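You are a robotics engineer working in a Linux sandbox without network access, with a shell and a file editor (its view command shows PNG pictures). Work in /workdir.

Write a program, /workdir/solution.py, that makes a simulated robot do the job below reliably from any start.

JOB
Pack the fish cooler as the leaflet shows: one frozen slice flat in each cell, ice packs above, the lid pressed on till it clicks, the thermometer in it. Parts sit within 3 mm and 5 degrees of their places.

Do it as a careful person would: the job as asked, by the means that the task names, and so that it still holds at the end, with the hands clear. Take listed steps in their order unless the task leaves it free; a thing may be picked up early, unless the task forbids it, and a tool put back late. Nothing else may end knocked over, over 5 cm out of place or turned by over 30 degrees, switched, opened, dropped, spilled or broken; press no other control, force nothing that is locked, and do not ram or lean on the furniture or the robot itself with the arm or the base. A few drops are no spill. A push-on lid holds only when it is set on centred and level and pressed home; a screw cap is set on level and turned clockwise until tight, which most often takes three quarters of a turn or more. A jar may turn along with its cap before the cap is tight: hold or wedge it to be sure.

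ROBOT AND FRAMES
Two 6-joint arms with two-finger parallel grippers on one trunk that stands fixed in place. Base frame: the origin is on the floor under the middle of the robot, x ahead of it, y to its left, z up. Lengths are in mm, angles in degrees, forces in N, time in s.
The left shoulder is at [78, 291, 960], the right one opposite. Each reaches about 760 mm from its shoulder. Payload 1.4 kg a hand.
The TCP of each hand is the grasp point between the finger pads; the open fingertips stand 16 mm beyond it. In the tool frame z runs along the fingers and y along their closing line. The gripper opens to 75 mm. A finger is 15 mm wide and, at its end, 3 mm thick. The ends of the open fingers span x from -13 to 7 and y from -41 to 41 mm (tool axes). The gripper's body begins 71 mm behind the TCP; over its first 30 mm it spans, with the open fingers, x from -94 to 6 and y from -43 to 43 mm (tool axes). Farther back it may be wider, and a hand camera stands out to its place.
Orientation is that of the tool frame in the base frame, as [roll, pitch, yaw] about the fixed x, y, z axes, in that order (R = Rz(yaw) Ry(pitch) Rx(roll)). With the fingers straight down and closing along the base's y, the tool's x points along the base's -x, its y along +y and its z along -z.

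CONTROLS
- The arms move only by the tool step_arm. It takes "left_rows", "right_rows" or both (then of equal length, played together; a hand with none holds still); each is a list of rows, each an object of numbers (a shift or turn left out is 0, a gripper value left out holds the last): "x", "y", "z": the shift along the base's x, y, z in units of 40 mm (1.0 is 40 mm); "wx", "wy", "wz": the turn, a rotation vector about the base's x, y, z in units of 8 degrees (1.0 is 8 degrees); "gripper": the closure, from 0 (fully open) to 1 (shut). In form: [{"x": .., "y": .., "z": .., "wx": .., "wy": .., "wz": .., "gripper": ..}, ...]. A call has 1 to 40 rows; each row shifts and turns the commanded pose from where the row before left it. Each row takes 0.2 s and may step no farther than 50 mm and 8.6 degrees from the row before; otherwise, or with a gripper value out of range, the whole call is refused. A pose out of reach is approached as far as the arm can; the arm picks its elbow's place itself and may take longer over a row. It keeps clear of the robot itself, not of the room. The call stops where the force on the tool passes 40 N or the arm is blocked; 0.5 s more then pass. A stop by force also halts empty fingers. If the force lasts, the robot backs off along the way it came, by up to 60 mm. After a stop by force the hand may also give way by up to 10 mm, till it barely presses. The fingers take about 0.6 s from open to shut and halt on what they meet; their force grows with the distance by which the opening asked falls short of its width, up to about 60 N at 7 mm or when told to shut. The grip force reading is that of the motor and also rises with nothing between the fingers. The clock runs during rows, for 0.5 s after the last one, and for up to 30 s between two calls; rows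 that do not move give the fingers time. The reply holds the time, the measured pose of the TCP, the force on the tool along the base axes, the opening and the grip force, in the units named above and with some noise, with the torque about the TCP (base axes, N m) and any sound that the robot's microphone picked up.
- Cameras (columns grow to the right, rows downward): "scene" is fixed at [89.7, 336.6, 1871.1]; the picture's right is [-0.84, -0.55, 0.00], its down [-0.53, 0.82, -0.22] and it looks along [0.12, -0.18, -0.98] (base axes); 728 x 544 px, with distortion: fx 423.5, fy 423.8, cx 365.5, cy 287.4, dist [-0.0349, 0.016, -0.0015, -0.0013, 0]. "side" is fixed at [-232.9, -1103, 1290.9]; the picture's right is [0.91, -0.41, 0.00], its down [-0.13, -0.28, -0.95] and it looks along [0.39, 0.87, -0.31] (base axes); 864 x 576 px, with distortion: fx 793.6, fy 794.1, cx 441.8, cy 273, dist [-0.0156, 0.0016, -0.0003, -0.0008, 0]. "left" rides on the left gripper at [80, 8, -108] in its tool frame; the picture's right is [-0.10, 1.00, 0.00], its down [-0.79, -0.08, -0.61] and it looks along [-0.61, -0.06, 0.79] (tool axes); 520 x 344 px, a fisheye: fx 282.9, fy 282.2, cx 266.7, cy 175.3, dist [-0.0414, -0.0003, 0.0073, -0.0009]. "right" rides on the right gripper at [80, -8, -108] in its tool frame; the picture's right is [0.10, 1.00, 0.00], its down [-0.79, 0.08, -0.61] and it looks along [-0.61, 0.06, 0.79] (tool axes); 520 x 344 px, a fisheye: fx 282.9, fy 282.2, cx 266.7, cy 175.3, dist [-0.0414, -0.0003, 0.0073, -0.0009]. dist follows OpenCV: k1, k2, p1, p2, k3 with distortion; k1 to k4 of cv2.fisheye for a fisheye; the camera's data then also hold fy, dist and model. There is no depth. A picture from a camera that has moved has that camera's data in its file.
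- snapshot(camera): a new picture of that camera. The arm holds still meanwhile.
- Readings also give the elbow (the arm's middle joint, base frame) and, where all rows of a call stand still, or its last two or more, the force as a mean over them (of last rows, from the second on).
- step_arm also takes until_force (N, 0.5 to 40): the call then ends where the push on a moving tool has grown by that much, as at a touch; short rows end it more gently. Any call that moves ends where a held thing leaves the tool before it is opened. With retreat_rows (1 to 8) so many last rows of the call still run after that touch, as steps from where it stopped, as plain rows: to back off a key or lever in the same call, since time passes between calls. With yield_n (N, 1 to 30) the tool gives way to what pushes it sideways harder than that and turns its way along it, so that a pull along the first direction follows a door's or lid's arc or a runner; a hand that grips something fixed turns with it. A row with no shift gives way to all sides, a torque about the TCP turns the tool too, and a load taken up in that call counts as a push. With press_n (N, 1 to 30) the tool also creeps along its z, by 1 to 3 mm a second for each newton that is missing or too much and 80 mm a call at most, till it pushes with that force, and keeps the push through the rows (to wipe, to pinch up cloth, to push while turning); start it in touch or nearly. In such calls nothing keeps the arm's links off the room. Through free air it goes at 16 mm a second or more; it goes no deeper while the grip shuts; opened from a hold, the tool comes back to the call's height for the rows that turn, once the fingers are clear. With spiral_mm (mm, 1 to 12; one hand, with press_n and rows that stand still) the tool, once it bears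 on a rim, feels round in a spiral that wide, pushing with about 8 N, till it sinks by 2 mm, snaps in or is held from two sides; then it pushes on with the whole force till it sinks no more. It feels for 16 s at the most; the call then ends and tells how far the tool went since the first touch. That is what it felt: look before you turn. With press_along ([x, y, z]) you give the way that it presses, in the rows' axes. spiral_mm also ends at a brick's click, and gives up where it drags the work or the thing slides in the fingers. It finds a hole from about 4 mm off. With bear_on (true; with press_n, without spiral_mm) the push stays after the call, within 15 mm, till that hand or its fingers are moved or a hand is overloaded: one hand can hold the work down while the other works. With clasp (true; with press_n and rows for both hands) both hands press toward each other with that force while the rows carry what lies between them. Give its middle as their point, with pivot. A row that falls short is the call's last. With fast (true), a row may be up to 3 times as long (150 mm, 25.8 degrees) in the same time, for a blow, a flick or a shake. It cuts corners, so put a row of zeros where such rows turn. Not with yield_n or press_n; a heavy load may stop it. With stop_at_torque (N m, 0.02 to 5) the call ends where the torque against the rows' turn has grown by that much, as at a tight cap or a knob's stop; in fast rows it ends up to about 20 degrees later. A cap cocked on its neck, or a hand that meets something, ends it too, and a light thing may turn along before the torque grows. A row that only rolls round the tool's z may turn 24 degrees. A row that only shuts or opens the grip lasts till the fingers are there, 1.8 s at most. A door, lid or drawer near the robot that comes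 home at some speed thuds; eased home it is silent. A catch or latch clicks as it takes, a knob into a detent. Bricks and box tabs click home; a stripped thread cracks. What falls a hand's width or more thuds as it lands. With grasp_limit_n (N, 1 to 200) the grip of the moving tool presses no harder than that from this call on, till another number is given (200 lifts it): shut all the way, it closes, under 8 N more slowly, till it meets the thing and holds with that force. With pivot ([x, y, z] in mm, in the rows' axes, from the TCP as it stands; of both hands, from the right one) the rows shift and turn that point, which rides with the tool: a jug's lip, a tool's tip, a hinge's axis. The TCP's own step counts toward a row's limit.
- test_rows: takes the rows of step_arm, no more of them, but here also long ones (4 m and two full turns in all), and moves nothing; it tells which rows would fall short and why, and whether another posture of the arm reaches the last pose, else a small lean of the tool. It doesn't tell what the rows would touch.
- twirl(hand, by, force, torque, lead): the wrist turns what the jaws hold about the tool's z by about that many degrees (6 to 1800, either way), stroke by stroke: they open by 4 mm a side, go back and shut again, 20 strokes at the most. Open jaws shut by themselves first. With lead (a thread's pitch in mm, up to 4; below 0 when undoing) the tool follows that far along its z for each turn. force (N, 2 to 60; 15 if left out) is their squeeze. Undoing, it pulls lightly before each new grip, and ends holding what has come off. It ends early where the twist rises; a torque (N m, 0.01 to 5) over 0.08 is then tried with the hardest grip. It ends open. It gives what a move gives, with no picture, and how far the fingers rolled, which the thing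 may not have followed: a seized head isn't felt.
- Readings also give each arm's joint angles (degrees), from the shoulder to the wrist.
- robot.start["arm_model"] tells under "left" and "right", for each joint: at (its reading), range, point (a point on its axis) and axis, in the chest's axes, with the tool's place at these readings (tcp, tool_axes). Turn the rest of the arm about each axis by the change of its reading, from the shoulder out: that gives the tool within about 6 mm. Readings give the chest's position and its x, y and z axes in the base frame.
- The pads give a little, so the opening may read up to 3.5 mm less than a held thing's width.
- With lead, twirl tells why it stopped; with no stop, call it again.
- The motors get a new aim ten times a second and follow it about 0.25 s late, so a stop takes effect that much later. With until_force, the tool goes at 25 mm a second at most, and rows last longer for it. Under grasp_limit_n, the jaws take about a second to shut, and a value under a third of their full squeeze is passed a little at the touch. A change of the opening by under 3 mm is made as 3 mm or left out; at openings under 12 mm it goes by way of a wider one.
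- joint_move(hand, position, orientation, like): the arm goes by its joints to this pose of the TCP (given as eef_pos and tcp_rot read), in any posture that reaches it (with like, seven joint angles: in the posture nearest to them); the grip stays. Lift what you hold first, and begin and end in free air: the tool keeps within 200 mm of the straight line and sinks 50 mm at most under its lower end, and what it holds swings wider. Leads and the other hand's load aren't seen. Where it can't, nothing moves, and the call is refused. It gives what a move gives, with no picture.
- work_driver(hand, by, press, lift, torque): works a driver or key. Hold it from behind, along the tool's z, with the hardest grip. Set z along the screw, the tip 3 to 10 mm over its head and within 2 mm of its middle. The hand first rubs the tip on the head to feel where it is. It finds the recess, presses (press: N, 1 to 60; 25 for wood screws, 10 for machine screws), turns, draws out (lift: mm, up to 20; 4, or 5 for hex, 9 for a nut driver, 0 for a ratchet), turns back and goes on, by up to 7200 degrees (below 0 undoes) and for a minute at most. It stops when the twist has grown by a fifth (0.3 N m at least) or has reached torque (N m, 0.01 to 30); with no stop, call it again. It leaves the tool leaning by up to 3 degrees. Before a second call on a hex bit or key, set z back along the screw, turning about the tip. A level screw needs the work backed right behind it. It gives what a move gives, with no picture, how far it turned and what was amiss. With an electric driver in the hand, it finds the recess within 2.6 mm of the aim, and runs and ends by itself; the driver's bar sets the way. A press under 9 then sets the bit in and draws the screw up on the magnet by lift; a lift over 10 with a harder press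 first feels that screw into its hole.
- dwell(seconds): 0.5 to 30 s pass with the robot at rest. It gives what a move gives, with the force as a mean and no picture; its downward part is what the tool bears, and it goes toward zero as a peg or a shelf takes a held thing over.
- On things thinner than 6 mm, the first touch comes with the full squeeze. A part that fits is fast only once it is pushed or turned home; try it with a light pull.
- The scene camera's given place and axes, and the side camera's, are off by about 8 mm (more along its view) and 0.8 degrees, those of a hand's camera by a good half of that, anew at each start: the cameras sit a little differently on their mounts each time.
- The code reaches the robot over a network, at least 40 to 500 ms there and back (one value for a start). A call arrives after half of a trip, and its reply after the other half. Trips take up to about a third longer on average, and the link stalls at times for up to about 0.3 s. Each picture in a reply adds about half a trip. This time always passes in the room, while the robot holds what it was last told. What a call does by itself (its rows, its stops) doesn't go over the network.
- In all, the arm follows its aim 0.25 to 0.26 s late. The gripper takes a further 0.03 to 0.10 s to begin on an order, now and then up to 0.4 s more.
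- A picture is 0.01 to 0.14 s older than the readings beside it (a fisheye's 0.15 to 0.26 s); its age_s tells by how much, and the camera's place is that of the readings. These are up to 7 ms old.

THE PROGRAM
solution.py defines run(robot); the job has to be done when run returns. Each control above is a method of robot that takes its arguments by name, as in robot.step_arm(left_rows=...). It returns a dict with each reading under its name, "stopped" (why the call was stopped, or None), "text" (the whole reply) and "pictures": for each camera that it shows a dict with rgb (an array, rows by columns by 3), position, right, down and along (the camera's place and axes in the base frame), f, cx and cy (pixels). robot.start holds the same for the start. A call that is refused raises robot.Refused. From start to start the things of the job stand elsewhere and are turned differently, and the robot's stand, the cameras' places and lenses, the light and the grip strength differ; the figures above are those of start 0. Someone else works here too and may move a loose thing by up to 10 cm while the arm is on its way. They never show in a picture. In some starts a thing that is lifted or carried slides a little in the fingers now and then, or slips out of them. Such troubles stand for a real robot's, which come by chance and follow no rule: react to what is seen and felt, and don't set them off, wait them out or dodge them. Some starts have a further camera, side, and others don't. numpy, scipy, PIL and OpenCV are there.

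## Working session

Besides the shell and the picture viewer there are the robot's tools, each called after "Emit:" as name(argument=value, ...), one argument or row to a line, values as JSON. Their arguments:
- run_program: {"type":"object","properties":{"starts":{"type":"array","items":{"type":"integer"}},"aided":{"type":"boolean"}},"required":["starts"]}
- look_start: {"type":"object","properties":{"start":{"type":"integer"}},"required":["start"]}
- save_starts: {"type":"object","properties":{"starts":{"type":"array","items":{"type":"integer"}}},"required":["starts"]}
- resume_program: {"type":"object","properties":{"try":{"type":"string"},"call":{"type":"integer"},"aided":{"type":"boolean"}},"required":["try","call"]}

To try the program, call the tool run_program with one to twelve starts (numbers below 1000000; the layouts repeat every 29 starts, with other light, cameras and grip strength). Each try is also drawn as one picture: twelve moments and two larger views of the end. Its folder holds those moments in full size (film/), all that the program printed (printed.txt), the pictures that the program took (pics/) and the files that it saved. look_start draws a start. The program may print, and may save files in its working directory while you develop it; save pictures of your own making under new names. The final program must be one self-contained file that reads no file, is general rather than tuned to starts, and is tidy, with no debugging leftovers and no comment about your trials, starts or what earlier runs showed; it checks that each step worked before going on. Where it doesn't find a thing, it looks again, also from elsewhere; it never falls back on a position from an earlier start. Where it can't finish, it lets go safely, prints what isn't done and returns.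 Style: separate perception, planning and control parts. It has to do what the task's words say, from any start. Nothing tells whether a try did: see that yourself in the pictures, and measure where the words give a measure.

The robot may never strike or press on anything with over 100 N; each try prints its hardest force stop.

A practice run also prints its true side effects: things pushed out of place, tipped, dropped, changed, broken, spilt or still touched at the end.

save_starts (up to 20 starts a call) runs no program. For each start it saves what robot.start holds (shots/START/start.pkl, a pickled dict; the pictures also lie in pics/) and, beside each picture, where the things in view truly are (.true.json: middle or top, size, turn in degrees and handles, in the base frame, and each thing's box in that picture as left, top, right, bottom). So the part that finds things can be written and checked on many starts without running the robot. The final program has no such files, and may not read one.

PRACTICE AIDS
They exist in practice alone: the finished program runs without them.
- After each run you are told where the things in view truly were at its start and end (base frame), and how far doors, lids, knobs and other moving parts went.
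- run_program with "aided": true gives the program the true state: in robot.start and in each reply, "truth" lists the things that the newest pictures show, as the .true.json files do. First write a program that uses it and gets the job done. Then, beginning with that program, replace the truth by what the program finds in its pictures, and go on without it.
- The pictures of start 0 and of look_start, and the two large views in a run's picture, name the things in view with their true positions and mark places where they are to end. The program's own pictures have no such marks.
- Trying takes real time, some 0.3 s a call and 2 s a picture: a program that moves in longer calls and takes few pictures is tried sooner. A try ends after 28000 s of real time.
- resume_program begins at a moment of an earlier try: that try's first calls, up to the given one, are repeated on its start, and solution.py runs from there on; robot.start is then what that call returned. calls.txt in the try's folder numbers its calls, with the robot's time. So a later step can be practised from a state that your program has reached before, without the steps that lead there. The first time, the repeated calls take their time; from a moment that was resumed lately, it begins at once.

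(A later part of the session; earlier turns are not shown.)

View /workdir/runs/018_start24/film.png

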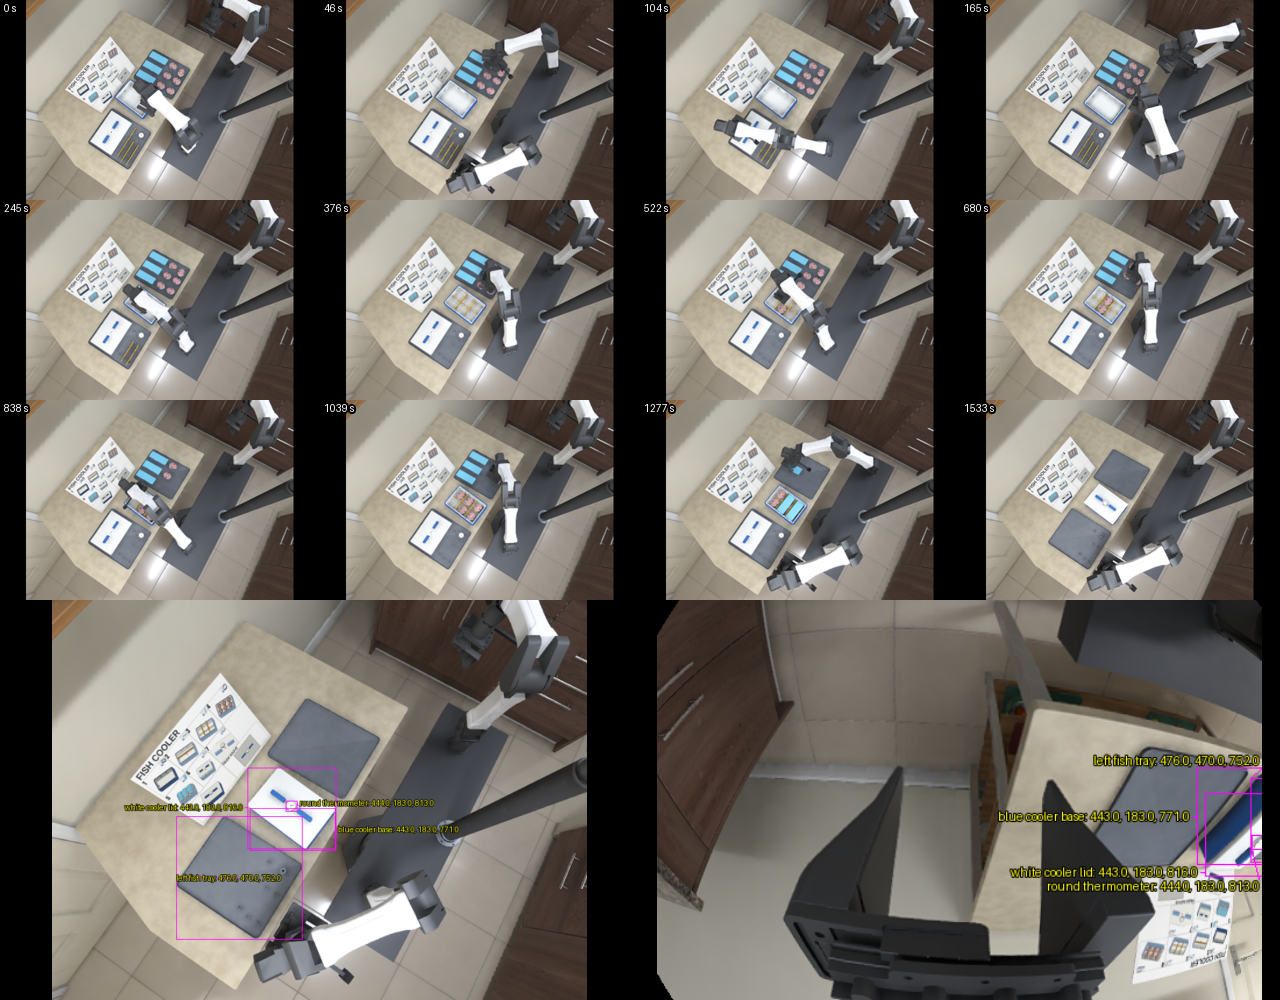

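```bash
cd /workdir/runs; ls 018_start24 | grep -v state_; for s in 0 1 16 24; do echo == $s; grep -E "MOVE|SEAT|SETBACK|PRESS|SLIDE" 018_start$s/log.txt | cut -c1-170; done
```

```text
calls.txt
film
film.png
log.txt
main_copy.py
mot.pkl
o
pics
printed.txt
raw
solution.py
== 0
[45/140s] MOVE None
[45/140s] MOVE long divider left tilt 0 cost 2.0 (309.0 466.2 744.0 y90.9 l0.0) -> (0.0 0.0 12.0 y180.0 l0.0) seat 0
[89/217s]    PRESS 25 clicks 0 (416.5 219.3 774.8 y90.3 l179.5) -> (416.9 219.2 775.3 y90.3 l179.5)
[95/226s]   SEAT long divider [0. 0.] [ 0.9 -0.2 -0.1  0.  -0.  -0. ] truth [1. 0. 0. 0.]
[95/226s] MOVE cross divider left tilt 0 cost 1.5 (272.3 510.8 744.0 y90.7 l0.0) -> (-38.5 0.0 12.0 y-90.0 l0.0) seat 0
[139/304s]    PRESS 25 clicks 0 (400.0 125.0 792.9 y-179.8 l179.2) -> (399.6 124.5 793.6 y-179.8 l179.2)
[144/312s]   SEAT cross divider [-38.5   0. ] [ 0.5  0.5 -0.  -0.   0.  -0. ] truth [ 0.  -0.5  0.   0. ]
[144/312s] MOVE cross divider left tilt 0 cost 1.5 (232.1 510.9 744.0 y90.7 l0.0) -> (38.5 0.0 12.0 y-90.0 l0.0) seat 1
[187/385s]    PRESS 25 clicks 0 (397.5 202.8 792.5 y-179.6 l179.1) -> (397.6 202.6 792.1 y-179.6 l179.1)
[193/394s]   SEAT cross divider [38.5  0. ] [ 1.  -0.2 -0.   0.  -0.   0.1] truth [ 1.  -0.5  0.   0. ]
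[193/394s] MOVE slice left tilt 10 cost 0.3 (334.8 -47.9 744.0 y175.8 l0.0) -> (0.0 -37.6 12.0 y90.0 l0.0) seat 2
[226/449s]   SEAT slice [  0.  -37.6] [ 1.2 -1.1 -0.  -0.  -0.  -0. ] truth [ 0.6 -1.   0.   0. ]
[226/449s] MOVE slice left tilt 15 cost 0.7 (342.4 -140.1 744.0 y9.8 l0.0) -> (0.0 37.6 12.0 y-90.0 l0.0) seat 3
[262/509s]   SEAT slice [ 0.  37.6] [ 1.9 -1.6 -0.   0.   0.  -0.5] truth [ 1.4 -2.   0.  -1. ]
[264/512s]   SEAT slice [ 0.  37.6] [ 1.6 -1.5 -0.  -0.   0.  -0.5] truth [ 1.4 -2.   0.  -1. ]
[264/512s] SLIDE slice 3
[293/557s]   SEAT slice [ 0.  37.6] [ 0.4 -0.3  0.  -0.  -0.   0.4] truth [ 0.4 -1.   0.   0. ]
[293/557s] MOVE slice left tilt 0 cost 2.3 (252.2 -54.8 744.0 y12.6 l0.0) -> (76.7 37.6 12.0 y-90.0 l0.0) seat 5
[329/617s]   SEAT slice [76.7 37.6] [ 1.3  1.4 -0.  -0.  -0.   0.5] truth [1.4 1.7 0.  0. ]
[331/620s]   SEAT slice [76.7 37.6] [ 1.2  1.2  0.  -0.  -0.   0.5] truth [1.4 1.7 0.  0. ]
[331/620s] MOVE slice right tilt 20 cost 1.0 (350.6 -232.4 744.0 y1.2 l0.0) -> (-76.7 37.6 12.0 y-90.0 l0.0) seat 1
[346/651s] SETBACK the right hand was stopped (stopped in row 9 (right hand): the held thing left the tool; the commanded pose is now the measured one)
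[349/656s] MOVE slice left tilt 0 cost 3.2 (259.8 -147.2 744.0 y-1.3 l0.0) -> (-76.7 37.6 12.0 y-90.0 l0.0) seat 1
[389/727s]   SEAT slice [-76.7  37.6] [ 1.9 -3.3 -0.   0.   0.   0.9] truth [ 1.1 -4.   0.   1. ]
[391/730s]   SEAT slice [-76.7  37.6] [ 1.9 -3.3 -0.   0.   0.   1. ] truth [ 1.1 -4.   0.   1. ]
[391/730s] SLIDE slice 1
[419/774s]   SEAT slice [-76.7  37.6] [ 0.3  0.1  0.  -0.  -0.  -0. ] truth [ 0.1 -0.   0.   0. ]
[419/774s] MOVE slice right tilt 10 cost 6.7 (369.0 -134.1 743.7 y-139.0 l0.0) -> (331.2 -104.9 744.0 y-140.0 l0.0) seat None
[447/826s] MOVE slice left tilt 10 cost 1.0 (331.2 -104.9 744.0 y-140.0 l0.0) -> (-76.7 -37.6 12.0 y90.0 l0.0) seat 0
[486/895s]   SEAT slice [-76.7 -37.6] [ 4.4 -0.2 -0.1 -0.   0.1 -0.2] truth [ 3.3 -1.3  0.   0. ]
[488/898s]   SEAT slice [-76.7 -37.6] [ 4.1 -0.4 -0.1 -0.   0.   0.2] truth [ 3.3 -1.3  0.   0. ]
[488/898s] SLIDE slice 0
[517/944s]   SEAT slice [-76.7 -37.6] [ 2.3  0.4  0.  -0.   0.  -0.1] truth [ 1.3 -0.3  0.   0. ]
[519/946s]   SEAT slice [-76.7 -37.6] [ 2.2  0.4  0.  -0.   0.  -0.3] truth [ 1.3 -0.3  0.   0. ]
[519/946s] SLIDE slice 0
[549/993s]   SEAT slice [-76.7 -37.6] [ 1.1  1.   0.  -0.   0.  -0.2] truth [ 0.3 -0.3  0.   0. ]
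[549/993s] MOVE slice right tilt 0 cost 3.0 (260.8 -261.5 744.0 y29.8 l0.0) -> (299.2 -136.9 744.0 y40.0 l0.0) seat None
[576/1044s] MOVE slice left tilt 10 cost 1.8 (299.2 -136.9 744.0 y40.0 l0.0) -> (76.7 -37.6 12.0 y90.0 l0.0) seat 4
[611/1111s]   SEAT slice [ 76.7 -37.6] [ 1.5  0.4 -0.  -0.   0.   0.6] truth [1.9 0.1 0.  1. ]
[611/1111s] MOVE ice pack left tilt 15 cost 0.2 (464.4 -37.1 744.0 y4.8 l0.0) -> (0.0 0.0 36.0 y-90.0 l0.0) seat 1
[656/1183s]   SEAT ice pack [0. 0.] [-0.4 -0.8  0.1  0.  -0.   0. ] truth [-2. -1.  0.  0.]
[656/1183s] MOVE ice pack left tilt 38 cost 2.8 (472.4 -128.8 744.0 y4.9 l0.0) -> (76.7 0.0 36.0 y-90.0 l0.0) seat 2
[714/1274s]   SEAT ice pack [76.7  0. ] [-0.3  0.2 -0.1  0.  -0.   0.4] truth [-0.7 -0.3  0.   1. ]
[714/1274s] MOVE ice pack right tilt 30 cost 1.8 (480.2 -221.5 744.0 y4.9 l0.0) -> (-76.7 0.0 36.0 y-90.0 l0.0) seat 0
[766/1359s]   SEAT ice pack [-76.7   0. ] [-2.1 -0.9  0.  -0.   0.   0.6] truth [-1.3 -1.7  0.   1. ]
[768/1362s]   SEAT ice pack [-76.7   0. ] [-1.  -1.3  0.  -0.   0.1  0.7] truth [-1.3 -1.7  0.   1. ]
[768/1362s] MOVE lid left tilt 8 cost 0.3 (440.4 464.4 744.0 y90.9 l0.0) -> (0.0 0.0 60.0 y0.0 l0.0) seat 0
[813/1444s]    PRESS 60 clicks 1 (415.8 164.4 829.9 y89.4 l179.6) -> (412.0 163.6 829.8 y89.4 l178.9)
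[814/1446s] MOVE thermometer left tilt 0 cost 0.8 (253.8 371.1 746.6 y-52.0 l0.0) -> (0.0 0.0 59.3 y-143.0 l0.0) seat 0
[860/1517s]    PRESS 30 clicks 1 (416.0 165.0 832.6 y89.4 l178.7) -> (415.1 165.6 832.9 y89.4 l178.7)
[866/1525s]   SEAT thermometer [0. 0.] [   0.6    0.4   -0.    -0.    -0.  -179. ] truth [  0.6   0.8  -0.3 -38. ]
== 1
[45/116s] MOVE None
[53/137s] MOVE long divider left tilt 0 cost 1.1 (335.5 575.2 744.6 y89.0 l0.0) -> (0.0 0.0 12.0 y180.0 l0.0) seat 0
[102/195s]    PRESS 25 clicks 0 (355.5 291.3 774.4 y171.3 l179.3) -> (355.4 291.5 774.9 y171.3 l179.4)
[107/201s]   SEAT long divider [0. 0.] [ 0.2 -0.1 -0.   0.  -0.   0.1] truth [-1.  -0.1  0.   0. ]
[107/201s] MOVE cross divider left tilt 0 cost 0.6 (295.9 619.2 744.0 y89.6 l0.0) -> (-38.5 0.0 12.0 y-90.0 l0.0) seat 0
[149/252s]    PRESS 25 clicks 0 (442.0 261.1 791.5 y-98.8 l179.7) -> (442.0 259.8 790.6 y-98.8 l179.2)
[154/258s]   SEAT cross divider [-38.5   0. ] [ 1.1 -0.2 -0.   0.  -0.   0. ] truth [ 0.8 -1.   0.   0. ]
[154/258s] MOVE cross divider left tilt 0 cost 0.6 (255.4 619.6 744.0 y89.7 l0.0) -> (38.5 0.0 12.0 y-90.0 l0.0) seat 1
[196/307s]    PRESS 25 clicks 0 (366.8 272.6 792.9 y-98.9 l179.6) -> (367.2 272.4 790.3 y-99.0 l179.8)
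[201/314s]   SEAT cross divider [38.5  0. ] [ 2.  -0.6 -0.   0.  -0.  -0.1] truth [1.3 0.3 0.  0. ]
[203/315s]   SEAT cross divider [38.5  0. ] [ 2.5 -0.6 -0.   0.  -0.  -0. ] truth [1.3 0.3 0.  0. ]
[203/315s] MOVE slice left tilt 10 cost 0.3 (257.8 6.2 744.0 y84.9 l0.0) -> (-76.7 -37.6 12.0 y-90.0 l0.0) seat 0
[240/364s]   SEAT slice [-76.7 -37.6] [ 0.7 -1.6  0.   0.  -0.   0.1] truth [ 0.7 -1.1  0.  -0. ]
[240/364s] MOVE slice left tilt 10 cost 1.1 (331.3 -15.5 744.0 y0.9 l0.0) -> (-76.7 37.6 12.0 y-90.0 l0.0) seat 1
[286/420s]   SEAT slice [-76.7  37.6] [ 1.4 -1.2  0.  -0.   0.  -1. ] truth [ 1.3 -1.6  0.  -1. ]
[288/422s]   SEAT slice [-76.7  37.6] [ 1.3 -1.4  0.  -0.   0.  -1. ] truth [ 1.3 -1.6  0.  -1. ]
[288/422s] SLIDE slice 1
[317/464s]   SEAT slice [-76.7  37.6] [ 0.9 -1.   0.  -0.   0.  -0.8] truth [ 0.2 -0.7  0.  -1. ]
[317/464s] MOVE slice left tilt 10 cost 1.2 (337.9 76.7 744.0 y-13.0 l0.0) -> (0.0 -37.6 12.0 y90.0 l0.0) seat 2
[351/508s]   SEAT slice [  0.  -37.6] [ 5.6 -1.7  0.1  0.   0.  -0.5] truth [ 5.5 -1.5  0.  -1. ]
[353/510s]   SEAT slice [  0.  -37.6] [ 5.7 -1.5  0.1 -0.   0.  -0.4] truth [ 5.5 -1.5  0.  -1. ]
[353/510s] SLIDE slice 2
[374/535s]   SEAT slice [  0.  -37.6] [-0.2  0.3 -0.1 -0.  -0.  -0.3] truth [-0.9  0.7  0.  -0. ]
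[374/535s] MOVE slice left tilt 15 cost 1.4 (325.2 -107.9 744.0 y172.4 l0.0) -> (0.0 37.6 12.0 y90.0 l0.0) seat 3
[409/580s]   SEAT slice [ 0.  37.6] [ 2.5 -1.8  0.   0.   0.  -1. ] truth [ 2.  -1.5  0.  -1. ]
[411/582s]   SEAT slice [ 0.  37.6] [ 2.5 -1.8 -0.   0.   0.  -1. ] truth [ 2.  -1.5  0.  -1. ]
[411/582s] SLIDE slice 3
[440/625s]   SEAT slice [ 0.  37.6] [ 1.7 -0.8  0.  -0.   0.  -0.2] truth [ 1.  -1.6  0.  -0. ]
[442/626s]   SEAT slice [ 0.  37.6] [ 1.7 -0.8  0.  -0.   0.  -0.4] truth [ 1.  -1.6  0.  -0. ]
[442/626s] SLIDE slice 3
[466/664s]   SEAT slice [ 0.  37.6] [ 1.5 -0.7  0.  -0.   0.  -0.1] truth [ 1.  -1.6  0.  -0. ]
[466/664s] MOVE slice left tilt 0 cost 2.8 (255.1 83.0 744.0 y3.9 l0.0) -> (76.7 37.6 12.0 y-90.0 l0.0) seat 5
[499/704s]   SEAT slice [76.7 37.6] [-1.3 -0.9  0.  -0.   0.   0.1] truth [-1.4 -1.   0.  -0. ]
[499/704s] MOVE slice left tilt 0 cost 3.8 (241.7 -101.7 744.0 y-1.2 l0.0) -> (76.7 -37.6 12.0 y90.0 l0.0) seat 4
[537/752s]   SEAT slice [ 76.7 -37.6] [ 2.   0.2  0.  -0.   0.  -0.7] truth [ 1.9 -0.   0.  -1. ]
[539/754s]   SEAT slice [ 76.7 -37.6] [ 2.   0.3  0.  -0.   0.  -0.5] truth [ 1.9 -0.   0.  -1. ]
[539/754s] SLIDE slice 4
[570/788s]   SEAT slice [ 76.7 -37.6] [-1.6  1.9 -0.  -0.  -0.  -0. ] truth [-2.3  1.4  0.  -0. ]
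[572/790s]   SEAT slice [ 76.7 -37.6] [-1.5  1.9 -0.  -0.   0.   0. ] truth [-2.3  1.4  0.  -0. ]
[572/790s] SLIDE slice 4
[602/823s]   SEAT slice [ 76.7 -37.6] [-0.3 -1.3  0.   0.   0.  -0.9] truth [-0.9 -1.4  0.  -1. ]
[602/823s] MOVE ice pack left tilt 15 cost 1.1 (468.3 66.7 744.0 y175.5 l0.0) -> (-76.7 0.0 36.0 y90.0 l0.0) seat 0
[648/879s]   SEAT ice pack [-76.7   0. ] [-0.5 -2.7 -0.  -0.   0.1  0.1] truth [-1.4 -2.2  0.  -0. ]
[650/880s]   SEAT ice pack [-76.7   0. ] [-0.7 -2.8 -0.  -0.   0.1  0. ] truth [-1.4 -2.2  0.  -0. ]
[650/880s] SLIDE ice pack 0
[675/918s]   SEAT ice pack [-76.7   0. ] [-1.  -0.9 -0.  -0.1  0.   0.4] truth [-1.7 -0.2  0.  -0. ]
[675/918s] MOVE ice pack left tilt 22 cost 1.7 (462.0 -25.8 744.0 y175.4 l0.0) -> (0.0 0.0 36.0 y90.0 l0.0) seat 1
[720/972s]   SEAT ice pack [0. 0.] [-0.7 -1.4  0.  -0.   0.   0.3] truth [-1.8 -1.3  0.  -0. ]
[720/972s] MOVE ice pack left tilt 38 cost 5.1 (455.5 -118.8 744.0 y175.5 l0.0) -> (76.7 0.0 36.0 y90.0 l0.0) seat 2
[764/1027s]   SEAT ice pack [76.7  0. ] [-0.9 -2.   0.1 -0.   0.1  0.8] truth [-0.2 -1.1  0.  -0. ]
[766/1029s]   SEAT ice pack [76.7  0. ] [-0.9 -2.2  0.1 -0.   0.1  0.9] truth [-0.2 -1.1  0.  -0. ]
[766/1029s] SLIDE ice pack 2
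[797/1073s]   SEAT ice pack [76.7  0. ] [-1.7 -1.8  0.  -0.   0.   0.9] truth [-1.2 -1.2  0.  -0. ]
[799/1075s]   SEAT ice pack [76.7  0. ] [-1.7 -2.   0.  -0.   0.   0.9] truth [-1.2 -1.2  0.  -0. ]
[799/1075s] SLIDE ice pack 2
[829/1118s]   SEAT ice pack [76.7  0. ] [-2.1 -1.4  0.  -0.   0.   1. ] truth [-1.2 -1.2  0.  -0. ]
[831/1120s]   SEAT ice pack [76.7  0. ] [-2.  -1.7  0.   0.   0.   1. ] truth [-1.2 -1.2  0.  -0. ]
[831/1120s] SLIDE ice pack 2
[861/1163s]   SEAT ice pack [76.7  0. ] [-2.4 -1.1  0.   0.   0.   1. ] truth [-1.2 -1.2  0.  -0. ]
[863/1165s]   SEAT ice pack [76.7  0. ] [-2.1 -1.3 -0.  -0.   0.   1. ] truth [-1.2 -1.2  0.  -0. ]
[863/1165s] SLIDE ice pack 2
[893/1208s]   SEAT ice pack [76.7  0. ] [-2.4 -0.6  0.  -0.1  0.   0.9] truth [-1.3 -0.2  0.  -0. ]
[895/1209s]   SEAT ice pack [76.7  0. ] [-2.1 -0.8 -0.  -0.   0.   1. ] truth [-1.3 -0.2  0.  -0. ]
[895/1209s] MOVE lid left tilt 8 cost 1.2 (462.7 573.0 744.0 y89.5 l0.0) -> (0.0 0.0 60.0 y0.0 l0.0) seat 0
[952/1282s]    PRESS 60 clicks 1 (403.2 281.4 830.3 y80.6 l179.7) -> (403.0 281.7 829.7 y80.7 l179.6)
[953/1284s] MOVE thermometer left tilt 8 cost 1.3 (275.1 487.3 747.3 y-54.0 l0.0) -> (0.0 0.0 59.3 y37.0 l0.0) seat 0
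[991/1336s]    PRESS 30 clicks 1 (404.0 284.8 831.8 y169.7 l171.6) -> (403.8 285.3 832.3 y169.8 l171.4)
[996/1341s]   SEAT thermometer [0. 0.] [ 0.6 -0.5 -0.   0.  -0.  -1. ] truth [  0.9  -0.5  -0.3 -38. ]
== 16
[41/110s] MOVE None
[51/134s] MOVE long divider left tilt 0 cost 0.9 (367.2 613.0 743.4 y88.7 l0.0) -> (0.0 0.0 12.0 y0.0 l0.0) seat 0
[90/178s]    PRESS 25 clicks 0 (408.0 329.9 773.5 y-172.5 l179.5) -> (408.6 329.5 772.6 y-172.6 l179.4)
[96/185s]   SEAT long divider [0. 0.] [ 0.2  0.1  0.  -0.  -0.   0. ] truth [0. 0. 0. 0.]
[96/185s] MOVE cross divider left tilt 0 cost 0.6 (327.2 655.6 744.0 y89.9 l0.0) -> (-38.5 0.0 12.0 y90.0 l0.0) seat 0
[137/231s]    PRESS 25 clicks 0 (428.5 311.9 790.1 y-82.7 l179.7) -> (428.5 311.4 787.8 y-82.8 l179.4)
[142/237s]   SEAT cross divider [-38.5   0. ] [-1.3 -0.4 -0.   0.   0.  -0. ] truth [-0.5 -1.2  0.   0. ]
[142/237s] MOVE cross divider left tilt 0 cost 0.6 (288.5 656.5 744.0 y89.0 l0.0) -> (38.5 0.0 12.0 y90.0 l0.0) seat 1
[183/283s]    PRESS 25 clicks 0 (502.9 323.1 788.4 y-82.7 l179.9) -> (503.7 322.1 787.5 y-82.9 l179.2)
[188/289s]   SEAT cross divider [38.5  0. ] [-0.8 -0.2 -0.   0.  -0.   0. ] truth [-0.8 -0.7  0.   0. ]
[188/289s] MOVE slice left tilt 10 cost 1.1 (385.4 87.1 744.0 y-6.2 l0.0) -> (-76.7 -37.6 12.0 y-90.0 l0.0) seat 0
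[194/298s] SETBACK the slice is not under the hand
[195/300s] MOVE slice left tilt 15 cost 1.2 (385.9 85.3 744.6 y-5.9 l0.0) -> (-76.7 -37.6 12.0 y-90.0 l0.0) seat 0
[197/302s] SETBACK the slice does not lie as expected
[197/302s] MOVE slice left tilt 4 cost 1.9 (306.9 -8.8 744.0 y-3.5 l0.0) -> (-76.7 37.6 12.0 y-90.0 l0.0) seat 1
[233/349s]   SEAT slice [-76.7  37.6] [ 1.8 -1.4 -0.   0.   0.   1.2] truth [ 1.9 -1.   0.   1. ]
[235/351s]   SEAT slice [-76.7  37.6] [ 1.8 -1.5 -0.   0.   0.   1.1] truth [ 1.9 -1.   0.   1. ]
[235/351s] SLIDE slice 1
[263/390s]   SEAT slice [-76.7  37.6] [ 0.7  0.5  0.   0.  -0.   1.6] truth [0.1 0.3 0.  1. ]
[263/390s] MOVE slice left tilt 4 cost 2.0 (302.6 83.6 744.0 y10.9 l0.0) -> (-76.7 -37.6 12.0 y90.0 l0.0) seat 0
[296/432s]   SEAT slice [-76.7 -37.6] [-0.9 -0.7  0.   0.   0.  -0.6] truth [-0.4 -0.5  0.  -1. ]
[296/432s] MOVE slice left tilt 28 cost 2.9 (388.8 -119.2 744.0 y2.2 l0.0) -> (0.0 -37.6 12.0 y-90.0 l0.0) seat 2
[314/455s] SETBACK the left hand was stopped (stopped in row 5 (left hand): the held thing left the tool; the commanded pose is now the measured one)
[317/464s] MOVE slice left tilt 4 cost 3.6 (311.2 -101.6 744.0 y5.6 l0.0) -> (0.0 37.6 12.0 y-90.0 l0.0) seat 3
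[360/522s]   SEAT slice [ 0.  37.6] [ 1.9 -0.3 -0.   0.   0.   0. ] truth [1.7 0.2 0.  0. ]
[362/524s]   SEAT slice [ 0.  37.6] [ 1.8 -0.4 -0.   0.   0.   0.1] truth [1.7 0.2 0.  0. ]
[362/524s] SLIDE slice 3
[391/564s]   SEAT slice [ 0.  37.6] [ 0.2 -0.6  0.   0.  -0.  -0.1] truth [-0.4 -0.5  0.   0. ]
[391/564s] MOVE slice left tilt 20 cost 7.9 (401.4 60.1 745.2 y-3.7 l0.0) -> (0.0 -37.6 12.0 y-90.0 l0.0) seat 2
[428/616s]   SEAT slice [  0.  -37.6] [-1.2 -0.5  0.   0.  -0.   2.2] truth [-1.7 -0.2  0.   2. ]
[428/616s] MOVE slice left tilt 20 cost 2.2 (389.8 -5.0 744.0 y7.5 l0.0) -> (76.7 -37.6 12.0 y-90.0 l0.0) seat 4
[470/671s]   SEAT slice [ 76.7 -37.6] [ 2.   1.8 -0.  -0.  -0.  -0.8] truth [ 1.3  2.6  0.  -1. ]
[472/673s]   SEAT slice [ 76.7 -37.6] [ 1.9  1.8 -0.   0.   0.  -0.8] truth [ 1.3  2.6  0.  -1. ]
[472/673s] SLIDE slice 4
[495/698s]   SEAT slice [ 76.7 -37.6] [ 1.5 -0.4  0.   0.  -0.  -0.2] truth [ 1.1  0.6  0.  -1. ]
[495/698s] MOVE slice right tilt 10 cost 1.3 (390.5 -112.7 744.0 y-163.9 l0.1) -> (351.3 -60.4 744.0 y-160.0 l0.0) seat None
[520/735s] MOVE slice left tilt 10 cost 1.5 (351.3 -60.4 744.0 y-160.0 l0.0) -> (76.7 37.6 12.0 y-90.0 l0.0) seat 5
[562/789s]   SEAT slice [76.7 37.6] [-4.1  0.3 -0.1  0.  -0.  -0.4] truth [-4.7  0.1  0.  -1. ]
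[564/790s]   SEAT slice [76.7 37.6] [-4.1  0.6 -0.1  0.  -0.  -0.5] truth [-4.7  0.1  0.  -1. ]
[564/790s] SLIDE slice 5
[586/825s]   SEAT slice [76.7 37.6] [-1.  -0.5  0.1  0.  -0.   0. ] truth [-0.7 -0.4  0.   0. ]
[586/825s] MOVE ice pack left tilt 15 cost 1.1 (515.7 93.0 744.0 y2.6 l0.0) -> (-76.7 0.0 36.0 y-90.0 l0.0) seat 0
[628/875s]   SEAT ice pack [-76.7   0. ] [-0.3 -0.5 -0.  -0.   0.  -0.5] truth [-0.8 -1.   0.  -1. ]
[628/875s] MOVE ice pack left tilt 30 cost 2.7 (520.2 0.8 744.0 y2.7 l0.0) -> (0.0 0.0 36.0 y-90.0 l0.0) seat 1
[674/928s]   SEAT ice pack [0. 0.] [-1.6  0.3 -0.   0.  -0.  -0.3] truth [-2.   0.2  0.   0. ]
[674/928s] MOVE ice pack right tilt 15 cost 1.5 (524.7 -92.1 744.0 y2.7 l0.0) -> (447.3 -28.4 744.0 y0.0 l0.0) seat None
[701/967s] MOVE ice pack left tilt 15 cost 1.7 (447.3 -28.4 744.0 y0.0 l0.0) -> (76.7 0.0 36.0 y-90.0 l0.0) seat 2
[754/1030s]   SEAT ice pack [76.7  0. ] [-1.2  0.1 -0.   0.  -0.  -0.2] truth [-2.3  0.4  0.   0. ]
[754/1030s] MOVE lid left tilt 15 cost 1.5 (496.2 608.7 744.0 y88.9 l0.0) -> (0.0 0.0 60.0 y0.0 l0.0) seat 0
[808/1095s]    PRESS 40 clicks 1 (464.4 339.1 831.7 y-172.8 l179.8) -> (461.4 339.4 832.9 y-172.7 l179.4)
[809/1097s] MOVE thermometer left tilt 8 cost 1.2 (306.3 521.7 747.0 y-54.0 l0.0) -> (0.0 0.0 59.3 y-143.0 l0.0) seat 0
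[847/1140s]    PRESS 30 clicks 1 (462.8 338.2 834.3 y-175.0 l172.3) -> (462.9 338.2 834.8 y-175.0 l172.0)
[853/1146s]   SEAT thermometer [0. 0.] [ -0.1   0.6  -0.    0.   -0.  180. ] truth [ -0.    1.4   0.7 -38. ]
== 24
[45/123s] MOVE base left tilt 0 cost 0.5 (536.7 199.0 740.0 y174.6 l0.0) -> (456.7 199.0 740.0 y174.6 l0.0) seat None
[77/184s] MOVE long divider left tilt 0 cost 1.1 (429.4 483.8 743.8 y89.8 l0.0) -> (0.0 0.0 12.0 y180.0 l0.0) seat 0
[115/236s]    PRESS 25 clicks 0 (405.8 206.6 773.8 y174.3 l179.8) -> (406.0 206.8 773.8 y174.4 l179.8)
[120/242s]   SEAT long divider [0. 0.] [ 0.1  0.2 -0.  -0.   0.  -0. ] truth [0. 0. 0. 0.]
[120/242s] MOVE cross divider left tilt 0 cost 0.6 (347.1 526.0 744.0 y90.0 l0.0) -> (-38.5 0.0 12.0 y-90.0 l0.0) seat 0
[163/298s]    PRESS 25 clicks 0 (496.4 177.9 793.7 y-95.6 l179.5) -> (496.6 177.5 793.9 y-95.6 l179.1)
[168/305s]   SEAT cross divider [-38.5   0. ] [ 0.7 -0.2 -0.   0.  -0.   0. ] truth [ 0.7 -0.3  0.   0. ]
[168/305s] MOVE cross divider left tilt 0 cost 0.6 (390.7 525.9 744.0 y90.2 l0.0) -> (38.5 0.0 12.0 y-90.0 l0.0) seat 1
[214/363s]    PRESS 25 clicks 0 (420.3 185.0 792.5 y-95.6 l179.3) -> (420.4 185.8 793.3 y-95.6 l179.2)
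[219/370s]   SEAT cross divider [38.5  0. ] [ 1.1 -0.9 -0.   0.  -0.  -0. ] truth [ 0.4 -0.6  0.   0. ]
[219/370s] MOVE slice left tilt 10 cost 1.1 (364.6 13.3 744.0 y8.2 l0.0) -> (0.0 -37.6 12.0 y-90.0 l0.0) seat 2
[253/418s]   SEAT slice [  0.  -37.6] [ 0.6 -2.   0.  -0.   0.  -0.2] truth [ 0.6 -1.2  0.  -1. ]
[255/420s]   SEAT slice [  0.  -37.6] [ 0.6 -1.9  0.  -0.   0.  -0.2] truth [ 0.6 -1.2  0.  -1. ]
[255/420s] SLIDE slice 2
[286/468s]   SEAT slice [  0.  -37.6] [-0.6  3.   0.  -0.   0.  -0.1] truth [-0.9  3.7  0.  -1. ]
[288/470s]   SEAT slice [  0.  -37.6] [-0.7  2.8  0.  -0.   0.   0. ] truth [-0.9  3.7  0.  -1. ]
[288/470s] SLIDE slice 2
[317/517s]   SEAT slice [  0.  -37.6] [-1.2 -2.7  0.  -0.   0.  -3.5] truth [-1.4 -1.4  0.  -4. ]
[319/518s]   SEAT slice [  0.  -37.6] [-1.3 -2.8  0.   0.  -0.  -3.8] truth [-1.4 -1.4  0.  -4. ]
[319/518s] SLIDE slice 2
[342/558s]   SEAT slice [  0.  -37.6] [-1.3  1.5  0.  -0.  -0.  -0.1] truth [-1.8  2.6  0.   0. ]
[344/560s]   SEAT slice [  0.  -37.6] [-1.3  1.4  0.  -0.  -0.  -0.1] truth [-1.8  2.6  0.   0. ]
[344/560s] SLIDE slice 2
[374/607s]   SEAT slice [  0.  -37.6] [-1.  -2.8  0.  -0.   0.  -2.8] truth [-1.3 -2.4  0.  -3. ]
[376/609s]   SEAT slice [  0.  -37.6] [-1.  -2.9  0.  -0.  -0.  -2.8] truth [-1.3 -2.4  0.  -3. ]
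[376/609s] MOVE slice left tilt 10 cost 1.2 (447.4 13.4 744.0 y-8.6 l0.0) -> (0.0 37.6 12.0 y90.0 l0.0) seat 3
[420/670s]   SEAT slice [ 0.  37.6] [-0.3 -0.   0.  -0.   0.  -0. ] truth [ 0.5  0.3  0.  -1. ]
[420/670s] MOVE slice left tilt 15 cost 1.4 (364.9 -79.2 744.0 y-5.7 l0.0) -> (76.7 -37.6 12.0 y90.0 l0.0) seat 4
[455/718s]   SEAT slice [ 76.7 -37.6] [ 2.7  0.9  0.1 -0.   0.  -0.8] truth [ 3.   1.4  0.  -1. ]
[457/720s]   SEAT slice [ 76.7 -37.6] [ 2.7  1.   0.  -0.  -0.  -0.9] truth [ 3.   1.4  0.  -1. ]
[457/720s] SLIDE slice 4
[487/757s]   SEAT slice [ 76.7 -37.6] [-1.5  0.5 -0.1 -0.  -0.  -1.4] truth [-1.9 -0.   0.  -2. ]
[487/757s] MOVE slice left tilt 28 cost 2.2 (369.4 -157.4 744.0 y94.1 l0.0) -> (-76.7 37.6 12.0 y-90.0 l0.0) seat 1
[532/816s]   SEAT slice [-76.7  37.6] [ 0.1 -1.9  0.  -0.  -0.   0.6] truth [ 1.1 -3.   0.   0. ]
[534/818s]   SEAT slice [-76.7  37.6] [ 0.3 -2.1  0.   0.  -0.   0.8] truth [ 1.1 -3.   0.   0. ]
[534/818s] SLIDE slice 1
[563/854s]   SEAT slice [-76.7  37.6] [ 1.2  0.   0.1 -0.  -0.   0.1] truth [ 2.9 -0.9  0.   0. ]
[563/854s] MOVE slice right tilt 28 cost 2.9 (448.0 -78.9 744.0 y5.3 l0.0) -> (76.7 37.6 12.0 y-90.0 l0.0) seat 5
[612/921s]   SEAT slice [76.7 37.6] [-0.5  2.5  0.  -0.   0.  -0.6] truth [-1.   2.6  0.  -1. ]
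[614/923s]   SEAT slice [76.7 37.6] [-0.3  2.1  0.  -0.   0.  -0.5] truth [-1.   2.6  0.  -1. ]
[614/923s] SLIDE slice 5
[647/978s]   SEAT slice [76.7 37.6] [-1.1 -1.   0.1 -0.   0.  -1.9] truth [-1.7 -1.5  0.  -2. ]
[647/978s] MOVE slice right tilt 10 cost 2.5 (448.8 -171.6 744.0 y176.4 l0.0) -> (366.3 -81.6 744.0 y180.0 l0.0) seat None
[673/1017s] MOVE slice left tilt 15 cost 2.6 (366.3 -81.6 744.0 y180.0 l0.0) -> (-76.7 -37.6 12.0 y-90.0 l0.0) seat 0
[713/1076s]   SEAT slice [-76.7 -37.6] [-0.2 -2.   0.   0.  -0.  -0.3] truth [ 0.9 -1.6  0.  -1. ]
[715/1078s]   SEAT slice [-76.7 -37.6] [ 0.  -2.3  0.   0.  -0.  -0.7] truth [ 0.9 -1.6  0.  -1. ]
[715/1078s] SLIDE slice 0
[738/1118s]   SEAT slice [-76.7 -37.6] [ 0.3  0.1  0.   0.  -0.  -0.4] truth [ 0.7  0.4  0.  -1. ]
[738/1118s] MOVE ice pack left tilt 38 cost 3.8 (577.9 13.6 744.0 y0.1 l0.0) -> (0.0 0.0 36.0 y90.0 l0.0) seat 1
[785/1179s]   SEAT ice pack [0. 0.] [ 1.1  1.2  0.  -0.   0.  -0.5] truth [0.9 1.1 0.  0. ]
[785/1179s] MOVE ice pack right tilt 30 cost 2.9 (579.1 -171.8 744.0 y0.1 l0.0) -> (76.7 0.0 36.0 y-90.0 l0.0) seat 2
[844/1256s]   SEAT ice pack [76.7  0. ] [-0.1  1.1  0.1 -0.   0.  -0.5] truth [ 0.6  1.5  0.  -1. ]
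[844/1256s] MOVE ice pack right tilt 22 cost 2.8 (578.5 -78.8 744.0 y-0.0 l0.0) -> (478.3 14.4 744.0 y0.0 l0.0) seat None
[875/1301s] MOVE ice pack left tilt 15 cost 2.4 (478.3 14.4 744.0 y0.0 l0.0) -> (-76.7 0.0 36.0 y90.0 l0.0) seat 0
[927/1371s]   SEAT ice pack [-76.7   0. ] [ 0.9  1.8  0.  -0.   0.  -0.1] truth [1.2 1.7 0.  0. ]
[929/1373s]   SEAT ice pack [-76.7   0. ] [ 0.6  1.3  0.   0.  -0.  -0.2] truth [1.2 1.7 0.  0. ]
[929/1373s] MOVE lid left tilt 15 cost 1.7 (558.6 485.0 744.0 y90.2 l0.0) -> (0.0 0.0 60.0 y180.0 l0.0) seat 0
[935/1384s] SETBACK the lid is not under the hand
[935/1384s] MOVE lid left tilt 22 cost 2.6 (557.2 485.3 744.6 y90.2 l0.3) -> (0.0 0.0 60.0 y180.0 l0.0) seat 0
[937/1387s] SETBACK the lid does not lie as expected
[937/1387s] MOVE lid left tilt 8 cost 1.9 (531.4 499.5 744.2 y90.6 l0.4) -> (0.0 0.0 60.0 y180.0 l0.0) seat 0
[996/1461s]    PRESS 60 clicks 1 (457.8 195.5 831.1 y85.0 l179.8) -> (453.8 194.8 831.6 y85.0 l179.7)
[997/1463s] MOVE thermometer left tilt 8 cost 1.3 (369.6 394.6 746.9 y-53.0 l0.0) -> (0.0 0.0 59.3 y37.0 l0.0) seat 0
[1039/1523s]    PRESS 30 clicks 1 (454.5 198.4 833.1 y175.9 l170.9) -> (454.7 198.3 833.8 y175.9 l170.7)
[1044/1529s]   SEAT thermometer [0. 0.] [-0.7  0.5 -0.  -0.  -0.   1. ] truth [ -0.8   0.5  -0.3 -37. ]
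```

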